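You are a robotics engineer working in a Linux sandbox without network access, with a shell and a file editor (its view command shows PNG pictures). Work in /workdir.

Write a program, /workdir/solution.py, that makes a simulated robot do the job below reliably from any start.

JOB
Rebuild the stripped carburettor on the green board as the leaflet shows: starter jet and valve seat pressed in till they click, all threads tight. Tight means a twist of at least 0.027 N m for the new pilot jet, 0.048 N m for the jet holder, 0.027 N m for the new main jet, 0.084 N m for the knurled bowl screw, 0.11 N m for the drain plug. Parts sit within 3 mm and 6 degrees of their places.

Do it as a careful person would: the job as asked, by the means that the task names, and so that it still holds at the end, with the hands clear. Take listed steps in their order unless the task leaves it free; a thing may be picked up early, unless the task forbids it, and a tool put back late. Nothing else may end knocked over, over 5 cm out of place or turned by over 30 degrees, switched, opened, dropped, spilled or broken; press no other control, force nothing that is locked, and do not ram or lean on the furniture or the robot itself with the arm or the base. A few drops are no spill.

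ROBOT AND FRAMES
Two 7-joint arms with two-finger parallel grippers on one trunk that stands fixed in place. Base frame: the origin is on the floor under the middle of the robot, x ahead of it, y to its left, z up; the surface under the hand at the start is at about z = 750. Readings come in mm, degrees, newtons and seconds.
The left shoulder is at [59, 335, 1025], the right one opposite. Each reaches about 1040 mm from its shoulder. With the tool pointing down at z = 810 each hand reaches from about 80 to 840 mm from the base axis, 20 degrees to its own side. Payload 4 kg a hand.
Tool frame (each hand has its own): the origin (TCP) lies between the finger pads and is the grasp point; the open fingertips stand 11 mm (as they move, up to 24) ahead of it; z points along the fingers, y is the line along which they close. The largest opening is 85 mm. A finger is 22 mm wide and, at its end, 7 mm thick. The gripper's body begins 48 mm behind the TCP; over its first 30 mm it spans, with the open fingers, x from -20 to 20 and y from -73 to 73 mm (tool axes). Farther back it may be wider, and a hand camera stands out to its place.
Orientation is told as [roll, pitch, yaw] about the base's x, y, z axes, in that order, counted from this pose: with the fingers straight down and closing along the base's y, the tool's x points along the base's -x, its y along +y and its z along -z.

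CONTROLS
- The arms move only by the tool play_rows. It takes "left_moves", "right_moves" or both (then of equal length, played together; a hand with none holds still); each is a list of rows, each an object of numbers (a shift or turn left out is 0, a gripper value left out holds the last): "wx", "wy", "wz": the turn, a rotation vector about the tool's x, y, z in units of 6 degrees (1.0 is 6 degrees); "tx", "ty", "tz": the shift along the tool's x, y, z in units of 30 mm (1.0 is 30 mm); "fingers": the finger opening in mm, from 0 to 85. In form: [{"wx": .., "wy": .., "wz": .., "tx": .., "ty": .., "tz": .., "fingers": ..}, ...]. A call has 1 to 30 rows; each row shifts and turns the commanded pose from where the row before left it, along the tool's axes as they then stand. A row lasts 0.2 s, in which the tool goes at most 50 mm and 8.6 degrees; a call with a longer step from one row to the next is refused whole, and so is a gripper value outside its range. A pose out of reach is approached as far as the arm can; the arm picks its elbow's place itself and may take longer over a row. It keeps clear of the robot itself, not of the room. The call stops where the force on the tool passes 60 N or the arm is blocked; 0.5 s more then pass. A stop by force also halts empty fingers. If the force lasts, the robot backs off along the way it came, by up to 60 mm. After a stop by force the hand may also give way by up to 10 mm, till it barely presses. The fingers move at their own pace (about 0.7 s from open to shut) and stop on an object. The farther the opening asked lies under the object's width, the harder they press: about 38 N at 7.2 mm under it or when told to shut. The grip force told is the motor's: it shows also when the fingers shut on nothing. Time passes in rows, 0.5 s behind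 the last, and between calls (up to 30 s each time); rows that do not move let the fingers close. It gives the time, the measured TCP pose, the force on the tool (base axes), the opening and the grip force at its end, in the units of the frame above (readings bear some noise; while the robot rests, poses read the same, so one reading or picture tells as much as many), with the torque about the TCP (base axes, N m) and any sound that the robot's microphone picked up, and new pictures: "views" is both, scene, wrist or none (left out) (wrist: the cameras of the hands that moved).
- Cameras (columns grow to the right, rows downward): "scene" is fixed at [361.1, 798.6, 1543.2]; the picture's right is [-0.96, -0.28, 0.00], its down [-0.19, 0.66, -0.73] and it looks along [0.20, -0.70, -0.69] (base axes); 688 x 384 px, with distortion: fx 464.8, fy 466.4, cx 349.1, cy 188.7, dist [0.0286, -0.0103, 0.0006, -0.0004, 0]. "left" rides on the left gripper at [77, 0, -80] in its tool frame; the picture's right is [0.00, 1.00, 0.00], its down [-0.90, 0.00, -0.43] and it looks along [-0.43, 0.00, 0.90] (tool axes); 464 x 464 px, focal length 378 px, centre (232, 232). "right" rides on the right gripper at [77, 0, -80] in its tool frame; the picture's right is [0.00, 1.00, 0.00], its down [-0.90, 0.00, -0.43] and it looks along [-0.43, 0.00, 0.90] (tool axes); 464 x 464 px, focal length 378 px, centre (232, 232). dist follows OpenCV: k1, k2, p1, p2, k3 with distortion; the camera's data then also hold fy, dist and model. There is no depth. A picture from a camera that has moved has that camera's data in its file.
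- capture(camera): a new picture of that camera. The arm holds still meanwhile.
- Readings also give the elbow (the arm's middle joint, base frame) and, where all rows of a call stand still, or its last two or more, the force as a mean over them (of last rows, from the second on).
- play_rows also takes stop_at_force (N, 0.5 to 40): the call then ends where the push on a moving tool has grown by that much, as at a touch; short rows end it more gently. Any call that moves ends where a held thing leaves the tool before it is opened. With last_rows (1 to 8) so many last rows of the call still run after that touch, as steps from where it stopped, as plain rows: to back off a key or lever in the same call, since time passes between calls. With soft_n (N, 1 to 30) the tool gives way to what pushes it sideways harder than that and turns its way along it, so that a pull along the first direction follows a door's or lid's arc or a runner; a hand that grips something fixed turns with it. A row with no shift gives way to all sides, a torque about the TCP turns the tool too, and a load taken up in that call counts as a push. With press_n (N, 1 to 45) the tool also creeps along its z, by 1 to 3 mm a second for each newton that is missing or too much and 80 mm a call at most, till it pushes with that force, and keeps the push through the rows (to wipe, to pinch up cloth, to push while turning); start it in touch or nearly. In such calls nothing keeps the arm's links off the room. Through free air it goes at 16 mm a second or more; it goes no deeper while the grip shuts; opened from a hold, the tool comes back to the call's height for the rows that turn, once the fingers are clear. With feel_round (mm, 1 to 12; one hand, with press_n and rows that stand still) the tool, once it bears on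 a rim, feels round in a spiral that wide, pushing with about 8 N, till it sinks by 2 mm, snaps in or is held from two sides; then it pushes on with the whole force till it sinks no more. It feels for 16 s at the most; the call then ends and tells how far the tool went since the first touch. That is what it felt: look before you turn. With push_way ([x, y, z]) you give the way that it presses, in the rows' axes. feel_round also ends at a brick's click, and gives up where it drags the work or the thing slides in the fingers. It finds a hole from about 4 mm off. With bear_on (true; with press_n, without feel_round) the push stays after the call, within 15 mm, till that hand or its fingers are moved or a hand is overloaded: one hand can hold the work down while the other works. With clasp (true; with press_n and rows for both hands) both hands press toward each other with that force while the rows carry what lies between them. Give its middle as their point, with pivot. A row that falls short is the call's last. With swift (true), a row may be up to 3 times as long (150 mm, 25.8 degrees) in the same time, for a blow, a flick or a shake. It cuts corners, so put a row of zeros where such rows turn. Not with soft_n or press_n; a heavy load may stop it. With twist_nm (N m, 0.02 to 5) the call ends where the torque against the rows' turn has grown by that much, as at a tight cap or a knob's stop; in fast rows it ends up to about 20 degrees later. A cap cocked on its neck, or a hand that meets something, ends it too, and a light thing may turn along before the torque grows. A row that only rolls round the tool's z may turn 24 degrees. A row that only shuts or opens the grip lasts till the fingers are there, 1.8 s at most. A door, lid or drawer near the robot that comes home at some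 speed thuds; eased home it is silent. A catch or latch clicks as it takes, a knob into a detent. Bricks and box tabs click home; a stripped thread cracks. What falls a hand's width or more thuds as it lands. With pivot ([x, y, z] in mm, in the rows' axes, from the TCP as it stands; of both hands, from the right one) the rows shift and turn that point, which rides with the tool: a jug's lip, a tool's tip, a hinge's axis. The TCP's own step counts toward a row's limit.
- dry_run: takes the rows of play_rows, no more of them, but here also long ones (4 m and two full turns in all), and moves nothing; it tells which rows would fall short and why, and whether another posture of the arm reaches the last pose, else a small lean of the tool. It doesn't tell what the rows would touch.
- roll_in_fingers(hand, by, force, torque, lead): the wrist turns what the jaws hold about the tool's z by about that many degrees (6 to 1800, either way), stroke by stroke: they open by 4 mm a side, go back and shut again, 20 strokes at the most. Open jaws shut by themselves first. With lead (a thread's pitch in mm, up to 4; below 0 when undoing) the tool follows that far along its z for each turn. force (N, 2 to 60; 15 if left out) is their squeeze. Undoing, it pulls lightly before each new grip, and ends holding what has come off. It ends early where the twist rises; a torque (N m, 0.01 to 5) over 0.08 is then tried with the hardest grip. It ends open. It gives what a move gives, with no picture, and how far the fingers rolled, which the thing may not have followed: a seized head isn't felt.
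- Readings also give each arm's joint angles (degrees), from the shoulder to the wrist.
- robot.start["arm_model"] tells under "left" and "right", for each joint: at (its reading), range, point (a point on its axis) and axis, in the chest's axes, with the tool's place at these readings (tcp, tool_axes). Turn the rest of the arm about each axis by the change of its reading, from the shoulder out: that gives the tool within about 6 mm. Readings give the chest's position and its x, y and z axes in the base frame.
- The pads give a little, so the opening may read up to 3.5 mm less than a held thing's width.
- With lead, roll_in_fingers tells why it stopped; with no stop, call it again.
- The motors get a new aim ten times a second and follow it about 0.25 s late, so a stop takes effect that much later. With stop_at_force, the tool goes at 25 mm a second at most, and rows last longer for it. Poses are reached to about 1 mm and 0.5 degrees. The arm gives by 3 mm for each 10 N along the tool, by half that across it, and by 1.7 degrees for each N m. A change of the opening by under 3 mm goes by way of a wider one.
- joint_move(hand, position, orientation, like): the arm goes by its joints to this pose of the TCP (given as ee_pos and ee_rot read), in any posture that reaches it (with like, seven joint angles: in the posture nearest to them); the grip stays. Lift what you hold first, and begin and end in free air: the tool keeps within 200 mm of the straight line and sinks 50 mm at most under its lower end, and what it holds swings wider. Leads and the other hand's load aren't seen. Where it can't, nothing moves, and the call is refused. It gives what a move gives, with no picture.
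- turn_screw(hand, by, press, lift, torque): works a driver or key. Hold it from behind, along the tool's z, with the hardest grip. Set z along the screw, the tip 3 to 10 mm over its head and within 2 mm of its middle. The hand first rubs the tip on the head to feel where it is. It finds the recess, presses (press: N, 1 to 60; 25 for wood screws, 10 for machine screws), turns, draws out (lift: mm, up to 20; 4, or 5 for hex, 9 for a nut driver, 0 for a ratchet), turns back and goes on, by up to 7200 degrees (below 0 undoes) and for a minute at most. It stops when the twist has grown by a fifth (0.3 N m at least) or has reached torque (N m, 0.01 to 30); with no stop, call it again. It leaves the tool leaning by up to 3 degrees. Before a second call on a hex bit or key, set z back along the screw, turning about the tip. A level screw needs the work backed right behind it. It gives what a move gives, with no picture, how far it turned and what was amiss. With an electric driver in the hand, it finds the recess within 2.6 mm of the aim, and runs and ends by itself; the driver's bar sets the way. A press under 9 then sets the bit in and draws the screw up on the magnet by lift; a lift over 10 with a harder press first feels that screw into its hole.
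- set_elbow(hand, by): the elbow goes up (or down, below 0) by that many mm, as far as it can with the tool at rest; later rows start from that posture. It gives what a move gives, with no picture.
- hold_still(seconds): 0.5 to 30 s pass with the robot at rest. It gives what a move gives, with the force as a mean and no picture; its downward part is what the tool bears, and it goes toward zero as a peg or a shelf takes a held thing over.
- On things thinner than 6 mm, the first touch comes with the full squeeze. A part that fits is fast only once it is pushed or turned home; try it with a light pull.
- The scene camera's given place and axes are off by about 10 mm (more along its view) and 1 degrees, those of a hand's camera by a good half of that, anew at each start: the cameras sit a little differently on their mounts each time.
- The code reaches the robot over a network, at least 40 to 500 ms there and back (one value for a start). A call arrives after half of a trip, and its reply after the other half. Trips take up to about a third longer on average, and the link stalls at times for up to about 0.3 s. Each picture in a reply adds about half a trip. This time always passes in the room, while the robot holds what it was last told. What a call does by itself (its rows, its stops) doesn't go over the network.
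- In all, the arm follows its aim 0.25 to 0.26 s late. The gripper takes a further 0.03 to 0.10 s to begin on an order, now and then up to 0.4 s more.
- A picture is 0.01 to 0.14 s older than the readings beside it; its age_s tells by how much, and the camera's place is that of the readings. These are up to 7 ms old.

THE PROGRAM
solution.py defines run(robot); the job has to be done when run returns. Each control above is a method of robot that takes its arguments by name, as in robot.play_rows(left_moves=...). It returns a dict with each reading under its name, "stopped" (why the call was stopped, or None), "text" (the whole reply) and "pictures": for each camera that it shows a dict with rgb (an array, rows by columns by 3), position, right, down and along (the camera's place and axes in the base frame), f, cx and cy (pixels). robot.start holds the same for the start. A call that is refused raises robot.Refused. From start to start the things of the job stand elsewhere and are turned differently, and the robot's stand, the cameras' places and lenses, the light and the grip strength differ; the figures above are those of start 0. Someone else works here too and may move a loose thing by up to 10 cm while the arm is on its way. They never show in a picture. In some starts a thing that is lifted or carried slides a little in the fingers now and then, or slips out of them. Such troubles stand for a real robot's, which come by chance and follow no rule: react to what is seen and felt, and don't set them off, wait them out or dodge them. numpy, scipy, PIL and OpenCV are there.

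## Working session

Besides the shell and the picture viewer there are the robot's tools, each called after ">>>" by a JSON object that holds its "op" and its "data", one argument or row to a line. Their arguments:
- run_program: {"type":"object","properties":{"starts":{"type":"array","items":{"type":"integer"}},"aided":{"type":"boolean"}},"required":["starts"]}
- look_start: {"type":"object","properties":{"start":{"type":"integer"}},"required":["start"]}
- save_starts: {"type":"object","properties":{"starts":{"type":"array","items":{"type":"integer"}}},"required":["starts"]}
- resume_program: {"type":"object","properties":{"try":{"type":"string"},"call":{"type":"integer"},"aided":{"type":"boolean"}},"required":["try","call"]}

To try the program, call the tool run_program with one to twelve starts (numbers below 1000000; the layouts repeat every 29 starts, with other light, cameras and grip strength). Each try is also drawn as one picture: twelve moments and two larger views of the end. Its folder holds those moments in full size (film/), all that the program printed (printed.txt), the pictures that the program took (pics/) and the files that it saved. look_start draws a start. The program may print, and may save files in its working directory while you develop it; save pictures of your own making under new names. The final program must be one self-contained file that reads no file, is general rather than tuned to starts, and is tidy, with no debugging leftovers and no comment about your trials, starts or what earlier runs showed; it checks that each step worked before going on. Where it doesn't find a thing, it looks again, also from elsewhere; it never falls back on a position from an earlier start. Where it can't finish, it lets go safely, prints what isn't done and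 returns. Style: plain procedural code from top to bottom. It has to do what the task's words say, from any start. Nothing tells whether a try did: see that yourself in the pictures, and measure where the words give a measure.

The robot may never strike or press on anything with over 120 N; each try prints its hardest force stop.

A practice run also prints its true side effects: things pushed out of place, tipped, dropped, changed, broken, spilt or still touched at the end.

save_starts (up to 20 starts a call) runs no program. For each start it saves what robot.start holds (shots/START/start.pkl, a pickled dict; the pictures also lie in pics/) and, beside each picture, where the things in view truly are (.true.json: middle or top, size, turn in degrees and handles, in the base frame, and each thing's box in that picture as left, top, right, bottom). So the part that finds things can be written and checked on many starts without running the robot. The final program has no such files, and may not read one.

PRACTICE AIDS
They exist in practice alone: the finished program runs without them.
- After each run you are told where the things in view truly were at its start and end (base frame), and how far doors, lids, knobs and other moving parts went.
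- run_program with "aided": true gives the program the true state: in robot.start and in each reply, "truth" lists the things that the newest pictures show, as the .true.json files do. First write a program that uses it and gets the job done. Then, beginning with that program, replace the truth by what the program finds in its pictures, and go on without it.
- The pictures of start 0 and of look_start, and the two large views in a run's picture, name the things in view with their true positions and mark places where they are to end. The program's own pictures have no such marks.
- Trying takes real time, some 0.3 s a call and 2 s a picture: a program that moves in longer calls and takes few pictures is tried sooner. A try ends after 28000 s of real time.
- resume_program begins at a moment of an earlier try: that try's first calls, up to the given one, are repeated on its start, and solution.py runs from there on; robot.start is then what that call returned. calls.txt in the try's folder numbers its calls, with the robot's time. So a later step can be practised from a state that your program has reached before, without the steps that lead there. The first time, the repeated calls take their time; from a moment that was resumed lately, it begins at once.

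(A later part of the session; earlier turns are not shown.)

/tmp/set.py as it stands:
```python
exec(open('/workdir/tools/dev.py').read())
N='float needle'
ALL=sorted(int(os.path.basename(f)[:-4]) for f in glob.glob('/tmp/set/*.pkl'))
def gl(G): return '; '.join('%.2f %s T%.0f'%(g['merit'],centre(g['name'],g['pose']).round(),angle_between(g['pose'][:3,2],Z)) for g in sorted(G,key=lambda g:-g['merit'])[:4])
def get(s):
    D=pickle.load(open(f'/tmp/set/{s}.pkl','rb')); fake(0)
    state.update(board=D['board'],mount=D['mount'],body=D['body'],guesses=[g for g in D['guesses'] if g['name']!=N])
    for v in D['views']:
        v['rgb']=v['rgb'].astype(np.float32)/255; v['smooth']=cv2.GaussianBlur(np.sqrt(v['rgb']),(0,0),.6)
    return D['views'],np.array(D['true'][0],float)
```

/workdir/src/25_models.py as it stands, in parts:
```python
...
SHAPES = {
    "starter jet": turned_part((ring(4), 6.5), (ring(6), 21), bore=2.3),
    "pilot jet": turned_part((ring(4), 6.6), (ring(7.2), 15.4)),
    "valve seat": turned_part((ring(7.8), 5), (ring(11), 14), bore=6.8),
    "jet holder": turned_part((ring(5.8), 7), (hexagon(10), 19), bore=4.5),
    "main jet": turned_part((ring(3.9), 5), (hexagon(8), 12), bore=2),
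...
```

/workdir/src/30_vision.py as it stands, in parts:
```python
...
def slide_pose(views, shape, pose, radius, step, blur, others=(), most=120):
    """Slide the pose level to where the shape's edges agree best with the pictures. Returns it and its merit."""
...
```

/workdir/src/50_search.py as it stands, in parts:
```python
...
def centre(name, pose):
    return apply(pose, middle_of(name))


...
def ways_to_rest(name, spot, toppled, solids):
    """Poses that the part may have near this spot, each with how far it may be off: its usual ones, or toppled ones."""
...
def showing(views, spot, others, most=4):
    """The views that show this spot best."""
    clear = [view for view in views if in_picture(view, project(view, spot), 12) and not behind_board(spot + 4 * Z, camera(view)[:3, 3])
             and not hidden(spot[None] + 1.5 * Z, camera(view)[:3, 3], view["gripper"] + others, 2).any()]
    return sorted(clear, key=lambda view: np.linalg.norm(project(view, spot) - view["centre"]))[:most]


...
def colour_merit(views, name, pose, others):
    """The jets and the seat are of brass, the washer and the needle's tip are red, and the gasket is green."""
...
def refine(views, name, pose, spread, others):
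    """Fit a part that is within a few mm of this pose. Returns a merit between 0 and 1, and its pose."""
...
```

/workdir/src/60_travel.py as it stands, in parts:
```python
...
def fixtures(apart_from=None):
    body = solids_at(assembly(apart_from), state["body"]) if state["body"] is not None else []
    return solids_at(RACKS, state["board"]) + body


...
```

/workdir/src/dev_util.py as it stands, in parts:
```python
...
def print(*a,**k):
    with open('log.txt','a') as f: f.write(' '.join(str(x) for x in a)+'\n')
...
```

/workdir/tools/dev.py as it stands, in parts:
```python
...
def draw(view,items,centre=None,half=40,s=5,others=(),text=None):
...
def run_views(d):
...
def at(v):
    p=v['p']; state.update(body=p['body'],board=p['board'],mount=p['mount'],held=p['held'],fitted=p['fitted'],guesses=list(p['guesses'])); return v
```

```bash
cd /workdir; for s in 478 449 441; do W=210 ./lg $s | grep -v "calibrate\|release foot\|^ *[0-9.]* body" | cut -c1-175; done; W=200 ./lg 461 | tail -12
```

```text
== /workdir/runs/036_start478
 44.5 survey (300,) 16
 44.5 search #18 () jet baffle 0.80 [565.8 113.6 767.9]; valve seat 0.73 [556.9 75.5 768.7]; jet holder 0.68 [509.8 132.4 771.3]; float bowl 0.66 [431.4 -130.6 786.2]; drain p
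 76.0 inspect #20 float needle -> float needle 0.46 [410.6 -8.2 756.7] T24 | true (([411., -9., 758.]), 21, -169.0)
 87.4 TAKE float needle right hover 0.46 cost 15.5 lean 6 u 130 grip [4.5 0. 33.] -> relay [434.4 -39.6 763.2]
 90.7 corner->true centre fwd 17.8 side -8.8 up 1.3 corner z 756.7 (([411., -9., 758.]), 21, -169.0)
 91.9 grip #22 d [-0.9 -0.1 -0.] tilt 0.0 m 0.71 w 4.8 g 23 true-est [1.3 0.1 -1.2] T20
 92.8 RESULT got 1.0
 100.9 advance True foot [434. -38.7 760.9] F [-0.4 0.7 0.1]
 107.1 inspect #24 float needle -> float needle 0.59 [434.9 -39.7 769.9] | true (([435., -40., 770.]), 0, 178.0)
 111.7 TAKE float needle right hover 0.48 cost 9.4 lean 21 u 66 grip [-6.5 -0. 32.1] -> relay [438.4 -46.5 765.5]
 115.8 corner->true centre fwd 18.7 side -0.4 up 6.8 corner z 763.2 (([435., -40., 770.]), 0, 178.0)
 117.0 grip #26 d [-0.5 0. 0.] tilt 0.0 m 0.29 w 4.9 g 22 true-est [0.9 -0. -0.2] T1
 117.9 RESULT got 0.0
 129.1 advance False foot [437.8 -46.9 764.] F [-0.1 -1.2 4.2]
 136.7 inspect #28 float needle -> float needle 0.49 [434.7 -39.9 764.6] T89 | true (([434., -40., 764.]), 90, -151.0)
 148.8 TAKE float needle right hover 0.44 cost 7.1 lean 68 u 48 grip [-6.5 -0. 32.1] -> relay [434.4 -39.6 763.]
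 154.5 corner->true centre fwd -0.0 side -0.1 up 0.7 corner z 763.3 (([434., -40., 764.]), 90, -151.0)
 155.7 grip #30 d [-0.2 -0.1 0.3] tilt 0.0 m 0.50 w 4.9 g 22 true-est [-0.2 -0.4 0.5] T91
 156.6 RESULT got 1.0
 165.9 advance True foot [434.9 -39.6 762.6] F [-0.7 -0.1 0.6]
 172.1 inspect #32 float needle -> float needle 0.71 [434.3 -39. 770.] | true (([434., -39., 770.]), 0, -170.0)
 176.2 TAKE float needle right hover 0.69 cost 9.4 lean 21 u 173 grip [-6.5 -0. 32.1] -> relay [440.6 -44.7 765.5]
 180.3 corner->true centre fwd 19.2 side 0.1 up 7.3 corner z 762.7 (([434., -39., 770.]), 0, -170.0)
 181.5 grip #34 d [-0.6 -0. 0.3] tilt 0.0 m 0.63 w 4.6 g 23 true-est [0.4 0.1 -0.3] T1
 182.5 RESULT got 0.0
 193.3 advance True foot [440.4 -44.5 763.6] F [-0.1 0.6 0.3]
 200.5 inspect #36 float needle -> float needle 0.43 [435. -38.4 764.4] T90 | true (([435., -39., 764.]), 90, 49.0)
 210.7 TAKE float needle right hover 0.43 cost 7.4 lean 69 u 75 grip [-6.5 -0. 32.1] -> relay [434.4 -39.6 763.]
 214.8 corner->true centre fwd 0.7 side -0.4 up 0.9 corner z 763.1 (([435., -39., 764.]), 90, 49.0)
 216.0 grip #38 d [0.1 -0.2 -0.1] tilt 0.0 m 0.52 w 4.7 g 23 true-est [-1. 0.1 -0.8] T89
 216.9 RESULT got 1.0
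 227.2 advance True foot [434.6 -39.5 761.6] F [0.6 -0.5 1.4]
 234.6 inspect #40 float needle -> float needle 0.69 [434.4 -39.4 769.8] | true (([434., -40., 770.]), 0, -104.0)
 239.5 TAKE float needle right hover 0.53 cost 9.5 lean 21 u 82 grip [-6.5 -0. 32.1] -> relay [442. -42.3 765.5]
 245.2 corner->true centre fwd 18.4 side 0.1 up 6.4 corner z 763.6 (([434., -40., 770.]), 0, -104.0)
 246.4 grip #42 d [0. 0. 0.] tilt 0.0 m 0.19 w 4.7 g 23 true-est [0.4 0.4 -0.3] T1
 247.3 RESULT got 0.0
 259.2 advance True foot [442. -43.1 764.] F [0.2 0.1 0.4]
 266.7 inspect #44 float needle -> float needle 0.42 [434.4 -40.1 764.3] T91 | true (([434., -41., 764.]), 90, -109.0)
 280.6 TAKE float needle right hover 0.51 cost 7.7 lean 70 u 89 grip [-6.5 -0. 32.1] -> relay [434.4 -39.6 763.]
 285.0 corner->true centre fwd -0.7 side -2.5 up 1.1 corner z 762.9 (([434., -41., 764.]), 90, -109.0)
 286.4 grip #46 d [0.7 0.1 0.7] tilt 0.0 m 0.52 w 4.8 g 23 true-est [1.5 0.6 2.4] T88
 287.4 RESULT got 1.0
 298.0 advance True foot [435.7 -40.1 764.6] F [-0.1 0.3 0.7]
 303.9 inspect #48 float needle -> float needle 0.65 [436.2 -40.6 770.] | true (([436., -41., 770.]), 0, -12.0)
 306.4 TAKE float needle right hover 0.44 cost 9.2 lean 21 u 82 grip [-6.5 -0. 32.1] -> relay [440.6 -44.7 765.5]
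 309.8 corner->true centre fwd 18.9 side 0.1 up 7.0 corner z 763.0 (([436., -41., 770.]), 0, -12.0)
 311.4 grip #50 d [0. 0. 0.] tilt 0.0 m 0.20 w 4.6 g 22 true-est [0.2 0.4 -0.1] T1
 312.4 RESULT got 0.0
 322.8 advance True foot [440.5 -45.1 763.9] F [0. 0.8 1.4]
 330.0 inspect #52 float needle -> float needle 0.42 [433.4 -39.9 764.2] T91 | true (([434., -40., 764.]), 90, 49.0)
 340.0 TAKE float needle right hover 0.43 cost 7.9 lean 70 u 74 grip [-6.5 -0. 32.1] -> relay [434.4 -39.6 763.]
 346.0 corner->true centre fwd 2.0 side -0.3 up 0.9 corner z 763.1 (([434., -40., 764.]), 90, 49.0)
 347.2 grip #54 d [0.8 -0. 0.6] tilt 0.0 m 0.58 w 4.6 g 23 true-est [-0.5 0.3 0.5] T90
 348.1 RESULT got 1.0
 359.4 advance True foot [434.5 -39.2 761.8] F [0.1 -0.4 1.3]
 365.2 inspect #56 float needle -> float needle 0.67 [434.8 -39.9 769.9] | true (([435., -40., 770.]), 0, 141.0)
 369.2 TAKE float needle right hover 0.46 cost 9.4 lean 21 u 82 grip [-6.5 -0. 32.1] -> relay [440.6 -44.7 765.5]
 372.6 corner->true centre fwd 19.1 side -0.5 up 6.8 corner z 763.2 (([435., -40., 770.]), 0, 141.0)
 373.8 grip #58 d [0. 0. 0.] tilt 0.0 m 0.16 w 4.7 g 22 true-est [0.3 -0.3 -0.1] T2
 374.7 RESULT got 0.0
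 385.1 advance False foot [441.2 -44.2 763.7] F [-0.9 -0.3 3.9]
 392.8 inspect #60 float needle -> float needle 0.42 [435.2 -38.2 764.3] T91 | true (([435., -39., 764.]), 90, -128.0)
 405.1 TAKE float needle right hover 0.38 cost 7.5 lean 70 u 77 grip [-6.5 -0. 32.1] -> relay [434.4 -39.6 763.]
 410.9 corner->true centre fwd 1.5 side -0.6 up 1.5 corner z 762.5 (([435., -39., 764.]), 90, -128.0)
 412.1 grip #62 d [-0.1 0.1 0.7] tilt 0.0 m 0.49 w 4.5 g 24 true-est [-0.1 0.4 -0.3] T89
 413.0 RESULT got 1.0
 424.8 advance True foot [434.6 -39.1 761.8] F [-0.3 -0.4 1.6]
 430.6 inspect #64 float needle -> float needle 0.65 [435.5 -38.6 769.9] | true (([435., -39., 770.]), 0, -82.0)
 434.8 TAKE float needle right hover 0.41 cost 9.5 lean 21 u 82 grip [-6.5 -0. 32.1] -> relay [440.6 -44.7 765.5]
 438.1 corner->true centre fwd 18.9 side 1.0 up 6.8 corner z 763.2 (([435., -39., 770.]), 0, -82.0)
 439.3 grip #66 d [-0.1 -0. 0.] tilt 0.0 m 0.31 w 4.8 g 23 true-est [0.3 0.8 -0.2] T2
 440.4 RESULT got 0.0
 451.3 advance False foot [440.5 -44.7 763.4] F [-0.6 -1. 4.6]
 459.0 inspect #68 float needle -> float needle 0.45 [434.8 -39.3 764.6] T89 | true (([434., -39., 764.]), 90, -132.0)
 471.0 TAKE float needle right hover 0.53 cost 7.1 lean 68 u 59 grip [-6.5 -0. 32.1] -> relay [434.4 -39.6 763.]
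 475.2 corner->true centre fwd 0.5 side -0.6 up 0.9 corner z 763.1 (([434., -39., 764.]), 90, -132.0)
 476.4 grip #70 d [0.1 -0.3 0.2] tilt 0.0 m 0.54 w 4.6 g 22 true-est [0.6 0.4 0.3] T93
 477.4 RESULT got 1.0
 489.8 advance True foot [435. -38.9 762.7] F [0.1 0.6 -0.7]
 495.6 inspect #72 float needle -> float needle 0.68 [435.8 -38.7 769.9] | true (([436., -39., 770.]), 0, -8.0)
 498.9 TAKE float needle right hover 0.50 cost 9.4 lean 21 u 82 grip [-6.5 -0. 32.1] -> relay [442. -42.3 765.5]
 503.0 corner->true centre fwd 19.0 side -0.2 up 6.6 corner z 763.4 (([436., -39., 770.]), 0, -8.0)
 504.2 grip #74 d [0. 0. 0.] tilt 0.0 m 0.25 w 4.7 g 23 true-est [0.5 -0.1 -0.1] T0
 505.2 RESULT got 0.0
 515.8 advance True foot [442.2 -42.3 763.6] F [-0.3 0.9 1.4]
 523.0 inspect #76 float needle -> float needle 0.42 [434.7 -40.3 764.6] T89 | true (([435., -39., 764.]), 90, 70.0)
 536.0 TAKE float needle right hover 0.41 cost 6.9 lean 68 u 93 grip [-6.5 -0. 32.1] -> relay [434.4 -39.6 763.]
 542.4 corner->true centre fwd 0.8 side 1.1 up 0.4 corner z 763.6 (([435., -39., 764.]), 90, 70.0)
 543.6 grip #78 d [-1.1 0.3 -0.2] tilt 0.0 m 0.49 w 4.7 g 22 true-est [0.3 -0.5 -0.2] T90
 545.3 RESULT got 1.0
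 555.6 advance True foot [433.2 -39.1 762.3] F [0.1 0.5 0.5]
 561.4 inspect #80 float needle -> float needle 0.74 [433.6 -38.3 770.] | true (([434., -39., 770.]), 0, 147.0)
 566.7 TAKE float needle right hover 0.62 cost 9.0 lean 21 u 97 grip [-6.5 -0. 32.1] -> relay [442. -42.3 765.5]
 572.6 corner->true centre fwd 17.6 side 0.4 up 7.2 corner z 762.8 (([434., -39., 770.]), 0, 147.0)
 573.8 grip #82 d [-0.4 0.1 0.2] tilt 0.0 m 0.45 w 5.0 g 23 true-est [1.2 0.3 -0.5] T0
 574.7 RESULT got 0.0
 585.8 advance False foot [441.8 -41.5 763.3] F [-1.3 -0.2 3.9]
 593.8 inspect #84 float needle -> float needle 0.45 [434.3 -39.9 764.4] T90 | true (([434., -39., 764.]), 90, -110.0)
 606.8 TAKE float needle right hover 0.39 cost 7.3 lean 69 u 89 grip [-6.5 -0. 32.1] -> relay [434.4 -39.6 763.]
 613.5 corner->true centre fwd -0.1 side 0.4 up 0.5 corner z 763.5 (([434., -39., 764.]), 90, -110.0)
 614.7 grip #86 d [-0.6 -0.1 0.] tilt 0.0 m 0.58 w 4.5 g 23 true-est [1. 0.8 -0.5] T91
 616.4 RESULT got 1.0
 626.5 advance True foot [434.3 -40.2 762.1] F [0.1 0.5 1.2]
 635.9 PRINT The carburettor is rebuilt.
 635.9 end real 1045 cpu 100 pics 86
== /workdir/runs/036_start449
 46.1 survey (300,) 16
 46.1 search #18 () jet baffle 0.63 [566.5 113.4 768.1]; float bowl 0.63 [431.7 -131.1 785.8]; pilot jet 0.61 [457.4 -8.2 769.7]; drain plug 0.59 [525.5 -202. 770.9]; valve se
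 79.9 inspect #20 float needle -> | true (([411., -9., 758.]), 21, -169.0)
 86.9 inspect #22 float needle -> float needle 0.45 [410.7 -8.7 757.] T21 | true (([411., -9., 758.]), 21, -169.0)
 102.5 TAKE float needle right hover 0.54 cost 13.4 lean 10 u 134 grip [4.5 0. 33.] -> relay [435.1 35.5 763.2]
 108.4 corner->true centre fwd 19.2 side -7.2 up 1.8 corner z 756.2 (([411., -9., 758.]), 21, -169.0)
 109.9 RESULT trouble the fingers did not get it
 121.2 inspect #25 float needle -> | true (([412., -8., 758.]), 15, 168.0)
 153.9 survey (240, ([410.7, -8.7, 757.])) 6
 153.9 search #31 (0,) 
 153.9 search #31 (10,) 
 206.8 survey (300,) 16
 206.8 search #47 (0,) float needle 0.31 [656.5 -447.8 757.9]
 223.7 inspect #49 float needle -> | true (([412., -8., 758.]), 15, 168.0)
 229.1 inspect #51 float needle -> | true (([412., -8., 758.]), 15, 168.0)
 229.1 search #51 (0,) 
 229.1 search #51 (0,) 
 300.9 survey (200,) 20
 300.9 search #71 (0,) float needle 0.34 [555.4 -269.2 764.7] T89
 300.9 search #71 (10,) float needle 0.34 [555.4 -269.2 764.7] T89
 335.9 inspect #73 float needle -> jet holder 0.35 [554.1 -264.2 771.6] | true (([412., -8., 758.]), 15, 168.0)
 344.4 inspect #75 float needle -> float needle 0.34 [666.7 -54.8 752.5] T90 | true (([412., -8., 758.]), 15, 168.0)
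 344.4 RESULT trouble there is no way to get at the float needle
 364.3 inspect #77 float needle -> float needle 0.40 [666.5 -54.5 752.5] T90 | true (([412., -8., 758.]), 15, 168.0)
 364.3 RESULT trouble there is no way to get at the float needle
 383.2 inspect #79 float needle -> float needle 0.34 [666.5 -54.5 752.5] T90 | true (([412., -8., 758.]), 15, 168.0)
 383.2 RESULT trouble there is no way to get at the float needle
 403.0 inspect #81 float needle -> | true (([412., -8., 758.]), 15, 168.0)
 407.6 inspect #83 float needle -> | true (([412., -8., 758.]), 15, 168.0)
 407.6 RESULT trouble there is no way to get at the float needle
 427.3 inspect #85 float needle -> | true (([412., -8., 758.]), 15, 168.0)
 469.5 survey (300,) 16
 469.5 search #101 (0,) float needle 0.32 [656.6 -447.7 757.9]
 488.1 inspect #103 float needle -> | true (([412., -8., 758.]), 15, 168.0)
 494.3 inspect #105 float needle -> | true (([412., -8., 758.]), 15, 168.0)
 494.3 search #105 (0,) 
 494.3 search #105 (0,) 
 567.2 survey (200,) 20
 567.2 search #125 (0,) float needle 0.26 [565.4 -268.1 764.6] T90
 567.2 search #125 (10,) float needle 0.39 [550.2 -265.9 773.1] T92
 601.5 inspect #127 float needle -> | true (([412., -8., 758.]), 15, 168.0)
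 607.0 inspect #129 float needle -> | true (([412., -8., 758.]), 15, 168.0)
 607.0 search #129 (0,) 
 607.0 search #129 (0,) 
 607.0 RESULT trouble it was not found
 634.7 PRINT The carburettor is rebuilt.
 634.7 end real 1011 cpu 239 pics 129
== /workdir/runs/036_start441
 49.9 survey (300,) 16
 49.9 search #18 () jet baffle 0.83 [691.4 137. 767.4]; valve seat 0.72 [556.9 216.3 768.8]; main jet 0.64 [485.4 -201.1 756.]; jet holder 0.64 [717.3 290.2 771.5]; starter je
 87.4 inspect #20 float needle -> float needle 0.52 [564.9 316.6 757.9] | true (([565., 317., 758.]), 0, 7.0)
 92.9 TAKE float needle left hover 0.61 cost 9.7 lean 21 u 244 grip [-6.5 -0. 32.1] -> relay [542.8 -155. 765.5]
 99.0 corner->true centre fwd 18.4 side 0.9 up 7.2 corner z 750.8 (([565., 317., 758.]), 0, 7.0)
 100.3 grip #22 d [-1.1 -0.1 -0.] tilt 0.0 m 0.60 w 4.9 g 36 true-est [1.4 0.1 -0.2] T1
 101.4 RESULT got 0.0
 117.3 advance True foot [543.9 -155.2 763.2] F [-0.5 0.6 1.]
 140.3 inspect #24 float needle -> float needle 0.46 [536.7 -155.3 764.4] T90 | true (([536., -156., 764.]), 90, -90.0)
 150.1 TAKE float needle right hover 0.46 cost 7.1 lean 0 u 154 grip [10.6 0. 22.9] -> relay [541. -104.9 765.5]
 156.4 corner->true centre fwd 0.9 side 13.2 up 0.4 corner z 763.6 (([536., -156., 764.]), 90, -90.0)
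 157.8 RESULT trouble the fingers did not get it
 167.2 inspect #27 float needle -> | true (([537., -154., 764.]), 90, -97.0)
 183.4 survey (240, ([536.7, -155.3, 764.4])) 6
 183.4 search #33 (0,) float needle 0.43 [536.2 -153.4 764.1] T92
 183.4 search #33 (10,) float needle 0.43 [536.2 -153.4 764.1] T92
 204.5 inspect #35 float needle -> float needle 0.41 [537.3 -153.9 764.6] T89 | true (([537., -154., 764.]), 90, -97.0)
 215.2 TAKE float needle right hover 0.54 cost 7.4 lean 1 u 151 grip [10.6 0. 22.9] -> relay [542.3 -107.3 765.5]
 220.4 corner->true centre fwd 8.6 side 0.6 up 1.2 corner z 762.8 (([537., -154., 764.]), 90, -97.0)
 221.7 grip #37 d [-0.8 -0. -0.3] tilt 0.0 m 0.48 w 4.5 g 36 true-est [0.3 -0.4 -0.1] T89
 222.8 RESULT got 0.0
 232.9 advance True foot [542. -106.7 764.3] F [-0.2 -0.1 0.1]
 239.3 inspect #39 float needle -> float needle 0.49 [534.2 -109.2 764.3] T91 | true (([535., -109., 764.]), 90, -70.0)
 263.9 inspect #42 float needle -> float needle 0.49 [534.7 -109.3 764.4] T90 | true (([535., -109., 764.]), 90, -70.0)
 275.6 TAKE float needle left hover -0.04 cost 7.5 lean 69 u 96 grip [6.5 0. 32.1] -> relay [534.8 -110. 763.]
 281.8 corner->true centre fwd 0.7 side -0.3 up 1.4 corner z 762.6 (([535., -109., 764.]), 90, -70.0)
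 283.0 grip #44 d [0. 0. 0.] tilt 0.0 m 0.19 w 4.2 g 36 true-est [0.2 -0.4 0.5] T90
 284.5 RESULT got 1.0
 298.5 advance True foot [536.8 -109.3 762.4] F [0.2 -0.5 0.6]
 307.2 inspect #46 float needle -> float needle 0.70 [536.5 -110.1 769.8] | true (([537., -110., 770.]), 0, -3.0)
 319.5 TAKE float needle right hover 0.48 cost 9.9 lean 21 u 274 grip [6.5 0. 32.1] -> relay [542.3 -112.8 765.5]
 324.0 corner->true centre fwd 19.3 side -0.4 up 7.2 corner z 762.8 (([537., -110., 770.]), 0, -3.0)
 325.3 grip #48 d [0.2 -0.2 0.4] tilt 0.0 m 0.59 w 4.5 g 36 true-est [0.2 -0.3 -0.5] T3
 326.4 RESULT got 0.0
 339.2 advance True foot [541.4 -110.9 764.4] F [0.8 0.6 1.8]
 350.6 inspect #50 float needle -> float needle 0.50 [533.4 -107.4 764.2] T91 | true (([534., -107., 764.]), 90, 72.0)
 371.1 TAKE float needle left hover 0.61 cost 12.4 lean 21 u 36 grip [-1. 0. 27.2] -> relay [541. -104.9 765.5]
 377.4 corner->true centre fwd 3.9 side 0.4 up 0.8 corner z 763.2 (([534., -107., 764.]), 90, 72.0)
 378.7 RESULT trouble the fingers did not get it
 395.3 inspect #53 float needle -> | true (([532., -111., 764.]), 90, -108.0)
 411.5 survey (240, ([533.4, -107.4, 764.2])) 6
 411.5 search #59 (0,) float needle 0.43 [532.4 -110.8 764.5] T90
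 411.5 search #59 (10,) float needle 0.43 [532.4 -110.8 764.5] T90
 432.5 inspect #61 float needle -> float needle 0.39 [533.2 -110.6 764.5] T90 | true (([532., -111., 764.]), 90, -108.0)
 446.6 TAKE float needle right hover 0.46 cost 6.8 lean 69 u 94 grip [-6.5 -0. 32.1] -> relay [534.8 -110. 763.]
 450.1 corner->true centre fwd -0.1 side -1.1 up 0.8 corner z 763.2 (([532., -111., 764.]), 90, -108.0)
 451.4 grip #63 d [-0.4 -0.3 -0.2] tilt 0.0 m 0.43 w 4.6 g 35 true-est [0.3 0.4 -1.3] T90
 452.5 RESULT got 1.0
 464.1 advance True foot [534.9 -107.9 761.4] F [-0.9 -0.5 0.6]
 470.3 inspect #65 float needle -> float needle 0.77 [534.8 -108.6 770.1] | true (([535., -108., 770.]), 0, -70.0)
 477.6 TAKE float needle right hover 0.63 cost 9.1 lean 21 u 147 grip [-6.5 -0. 32.1] -> relay [542.3 -112.8 765.5]
 483.6 corner->true centre fwd 18.9 side -1.5 up 7.6 corner z 762.4 (([535., -108., 770.]), 0, -70.0)
 484.9 grip #67 d [-0.5 0.1 -0.] tilt 0.0 m 0.55 w 4.8 g 35 true-est [0.7 -0.7 -0.1] T4
 486.0 RESULT got 0.0
 497.9 advance True foot [543.9 -112.8 764.1] F [-0.5 0.7 0.5]
 509.4 inspect #69 float needle -> float needle 0.40 [537.7 -109.9 764.4] T90 | true (([537., -110., 764.]), 90, -108.0)
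 524.0 TAKE float needle right hover 0.53 cost 7.3 lean 69 u 94 grip [-6.5 -0. 32.1] -> relay [534.8 -110. 763.]
 530.0 corner->true centre fwd 0.7 side 0.3 up 0.5 corner z 763.5 (([537., -110., 764.]), 90, -108.0)
 531.3 grip #71 d [-0.7 0.1 -0.] tilt 0.0 m 0.54 w 4.7 g 35 true-est [1.1 -0. -0.7] T90
 532.4 RESULT got 1.0
 542.1 advance True foot [536.2 -109.6 761.8] F [-0.4 -0.7 0.5]
 552.2 inspect #73 float needle -> float needle 0.71 [537.2 -110.8 770.] | true (([537., -110., 770.]), 0, -114.0)
 566.8 TAKE float needle left hover 0.66 cost 10.5 lean 21 u 84 grip [-6.5 -0. 32.1] -> relay [541. -104.9 765.5]
 572.0 corner->true centre fwd 19.5 side 0.3 up 6.8 corner z 763.2 (([537., -110., 770.]), 0, -114.0)
 573.3 grip #75 d [-0.7 -0. 0.] tilt 0.0 m 0.58 w 4.7 g 36 true-est [1. -0.1 -0.1] T3
 574.4 RESULT got 0.0
 588.9 advance True foot [540.1 -103.8 764.] F [-0.4 0.7 1.1]
 596.5 inspect #77 float needle -> float needle 0.45 [534.8 -108.4 764.3] T91 | true (([534., -109., 764.]), 90, 128.0)
 619.6 inspect #80 float needle -> float needle 0.43 [533.8 -108.7 764.4] T90 | true (([534., -109., 764.]), 90, 128.0)
 634.4 TAKE float needle left hover 0.10 cost 7.4 lean 69 u 103 grip [6.5 0. 32.1] -> relay [534.8 -110. 763.]
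 640.6 corner->true centre fwd 2.0 side -0.1 up 1.5 corner z 762.5 (([534., -109., 764.]), 90, 128.0)
 641.9 grip #82 d [-0.5 -0.2 -0.2] tilt 0.0 m 0.29 w 4.8 g 36 true-est [-0.3 0.5 0.6] T89
 643.0 RESULT got 1.0
 655.5 advance True foot [534.6 -110.3 763.1] F [-0.4 0.6 0.4]
 665.8 PRINT The carburettor is rebuilt.
 665.8 end real 1036 cpu 129 pics 82
 189.8 seen #34 float bowl merit 0.67 miss [0.7 0.9 0.1] tilt 0.8 yaw -0 true miss [0.6 1.4 0.6] T0
 196.0 inspect #36 copper washer -> copper washer 1.09 [654.9 -161.7 772.] | true (([655., -162., 772.]), 0, -90.0)
 201.0 TAKE copper washer right hover 0.78 cost 4.4 lean 0 u 163 grip [0. 0. 21.9] 
 208.6 grip #38 d [-0.3 -0. -0.] tilt 0.0 m 0.76 w 16.7 g 17 true-est [0.4 0.4 0.1] T1
 213.4 grip #39 d [-0. 0.1 0.1] tilt 0.0 m 0.69 0.53 0.32 0.31 w 16.7 g 17 true-est [0.6 0.3 -0.5] T1
 213.4 body #39 d [-0.5 -0. 0.] 0.1 m 0.64 0.64
 219.4 advance False foot [1.6 1. 51.2] F [-1.7 -1.4 4.4]
 219.4 release foot [1.6 1. 51.2] [-1.7 -1.4 4.4]
 226.3 body #41 d [0.3 0. -0.1] -0.0 m 0.61 0.62
 226.3 seen #41 copper washer merit 0.84 miss [0.1 0.5 -0.3] tilt 0.2 yaw 0 true miss [0.2 0.4 0.2] T0
 234.2 PRINT The carburettor is rebuilt.
 234.2 end real 348 cpu 29 pics 41
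```

```bash
cd /workdir && export OMP_NUM_THREADS=1 OPENBLAS_NUM_THREADS=1 && cat > /tmp/n25.py <<'EOF'
exec(open('/tmp/set.py').read())
V=run_views(449); rows=[]
c=np.array([412,-8,758.])
at(V[26]); ims=[draw(V[i],[],centre=c,half=30,s=4,text=str(i)) for i in (21,22,23,24,25)]
for a,b in ((26,31),(32,47),(52,71)):
    ims+=[draw(v,[],centre=c,half=20,s=6,text=str(a)) for v in showing(V[a:b+1],c,fixtures())]
ims+=[draw(V[i],[],centre=np.array([666.5,-54.5,752.5]),half=40,s=3,text=str(i)) for i in (74,75,76,77)]
while len(ims)%6: ims.append(0*ims[0])
cv2.imwrite('/tmp/a.png',np.vstack([np.hstack(ims[i:i+6]) for i in range(0,len(ims),6)]))
for a,b in ((21,22),(24,25),(26,31),(32,47),(52,71)):
    vs=V[a:b+1]; near=showing(vs,c,fixtures()); oth=fixtures()
    for top in (0,1):
        slid=sorted([(*slide_pose(near,SHAPES[N],q,6,1,.8,(),80),sp) for q,sp in ways_to_rest(N,c,top,oth)],key=lambda t:-t[1])
        for q,m,sp in slid[:4]:
            mm,q2=refine(near,N,q,sp,oth); print(a,top,len(near),'slide %.2f merit %.2f colour %.2f'%(m,mm,colour_merit(near,N,q2,oth)),centre(N,q2),q2[:3,2])
EOF
python3 /tmp/n25.py
```

```text
21 0 2 slide 0.19 merit 0.34 colour -0.01 [413.24 -10.1  757.94] [0. 0. 1.]
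21 0 2 slide 0.12 merit -0.00 colour -0.13 [409.53  -6.6  769.97] [ 0. -0.  1.]
21 1 2 slide 0.21 merit 0.47 colour 0.05 [411.19  -8.72 757.37] [ 0.39 -0.04  0.92]
21 1 2 slide 0.15 merit -0.24 colour -0.42 [410.33  -8.2  752.42] [ 0.87 -0.5  -0.  ]
21 1 2 slide 0.14 merit -0.21 colour -0.42 [412.2  -13.03 764.45] [ 0.59  0.8  -0.  ]
21 1 2 slide 0.14 merit 0.33 colour 0.01 [412.2   -9.96 758.8 ] [ 0.19 -0.01  0.98]Traceback (most recent call last):
  File "/tmp/n25.py", line 15, in <module>
    mm,q2=refine(near,N,q,sp,oth); print(a,top,len(near),'slide %.2f merit %.2f colour %.2f'%(m,mm,colour_merit(near,N,q2,oth)),centre(N,q2),q2[:3,2])
          ~~~~~~^^^^^^^^^^^^^^^^^
  File "/workdir/src/50_search.py", line 284, in refine
    return (match + agreement) / 2 + colour_merit(views, name, pose, others), pose
                                     ~~~~~~~~~~~~^^^^^^^^^^^^^^^^^^^^^^^^^^^
  File "/workdir/src/50_search.py", line 274, in colour_merit
    likeness = needle_likeness(views, pose[:3, 3] + [list(product((-1, 0, 1), (-1, 0, 1), (0,)))], others).max()
               ~~~~~~~~~~~~~~~^^^^^^^^^^^^^^^^^^^^^^^^^^^^^^^^^^^^^^^^^^^^^^^^^^^^^^^^^^^^^^^^^^^^^^^^^^^^
  File "/workdir/src/50_search.py", line 152, in needle_likeness
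    return (total / weight).sum(0)
           ^^^^^^^^^^^^^^^^^^^^
AttributeError: 'float' object has no attribute 'sum'
```

View /tmp/a.png

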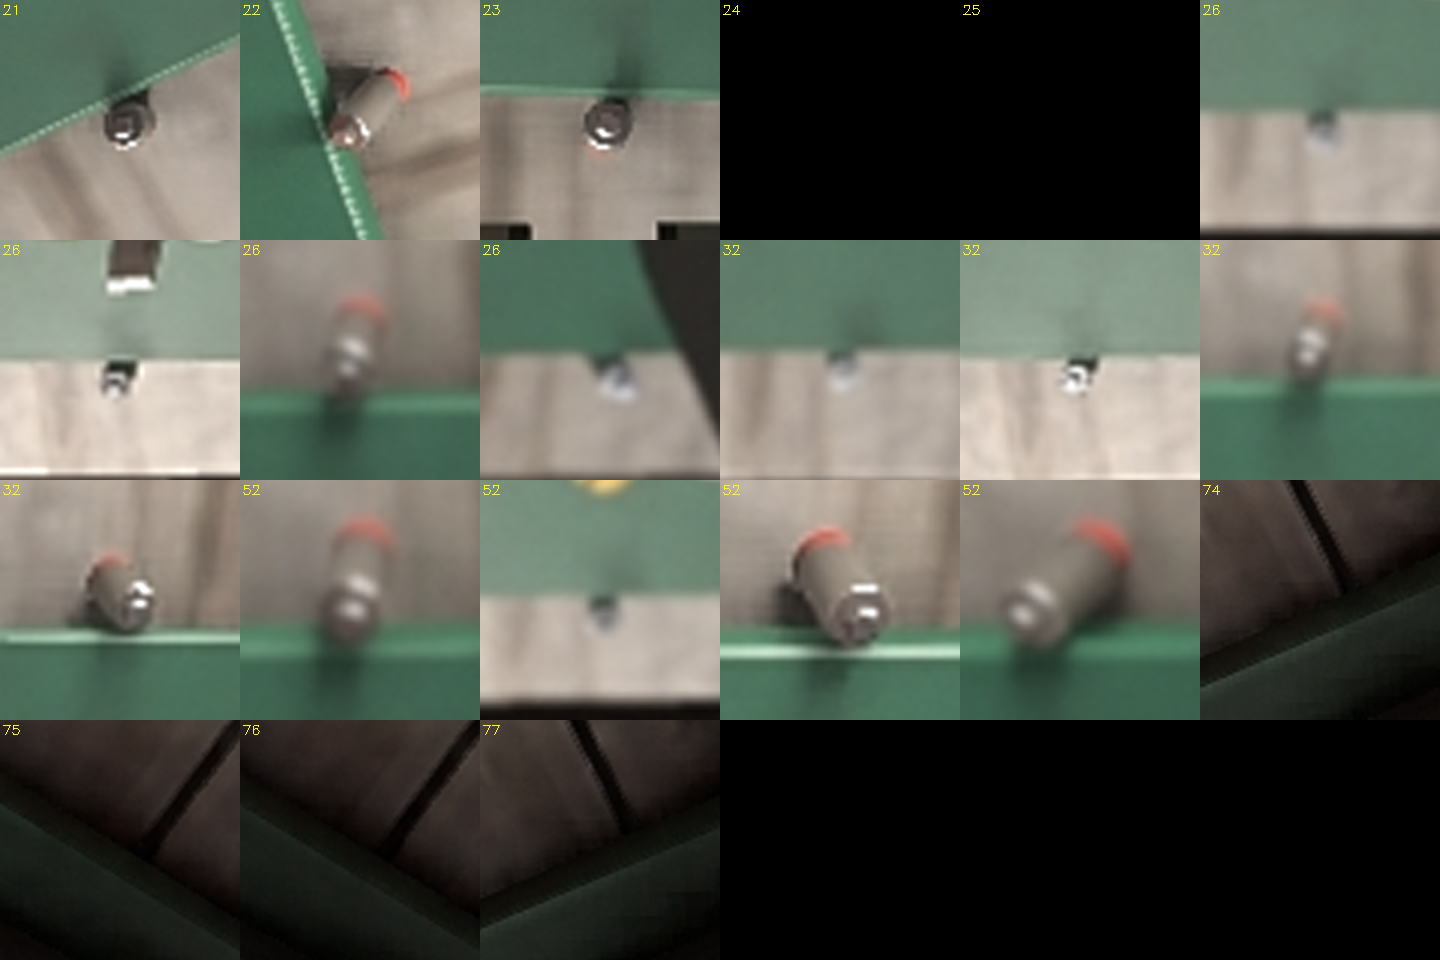

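```bash
cd /workdir; ls; wc -l src/*; cat mk
```

```text
lg
mk
pics
runs
shots
solution.py
src
start0
tools
v
   245 src/10_base.py
   158 src/20_shapes.py
   113 src/25_models.py
   195 src/30_vision.py
    37 src/40_world.py
   358 src/50_search.py
   228 src/60_travel.py
   275 src/70_plan.py
   420 src/80_handle.py
    89 src/dev_collect.py
    79 src/dev_drop.py
    87 src/dev_log.py
    37 src/dev_needle.py
    38 src/dev_survey.py
   212 src/dev_util.py
    41 src/dev_x.py
    57 src/dev_x2.py
  2669 total
#!/bin/sh
cd /workdir && cat src/[0-9]*.py $(for f in "$@"; do echo src/$f.py; done) > solution.py && python3 -c "import solution"
```

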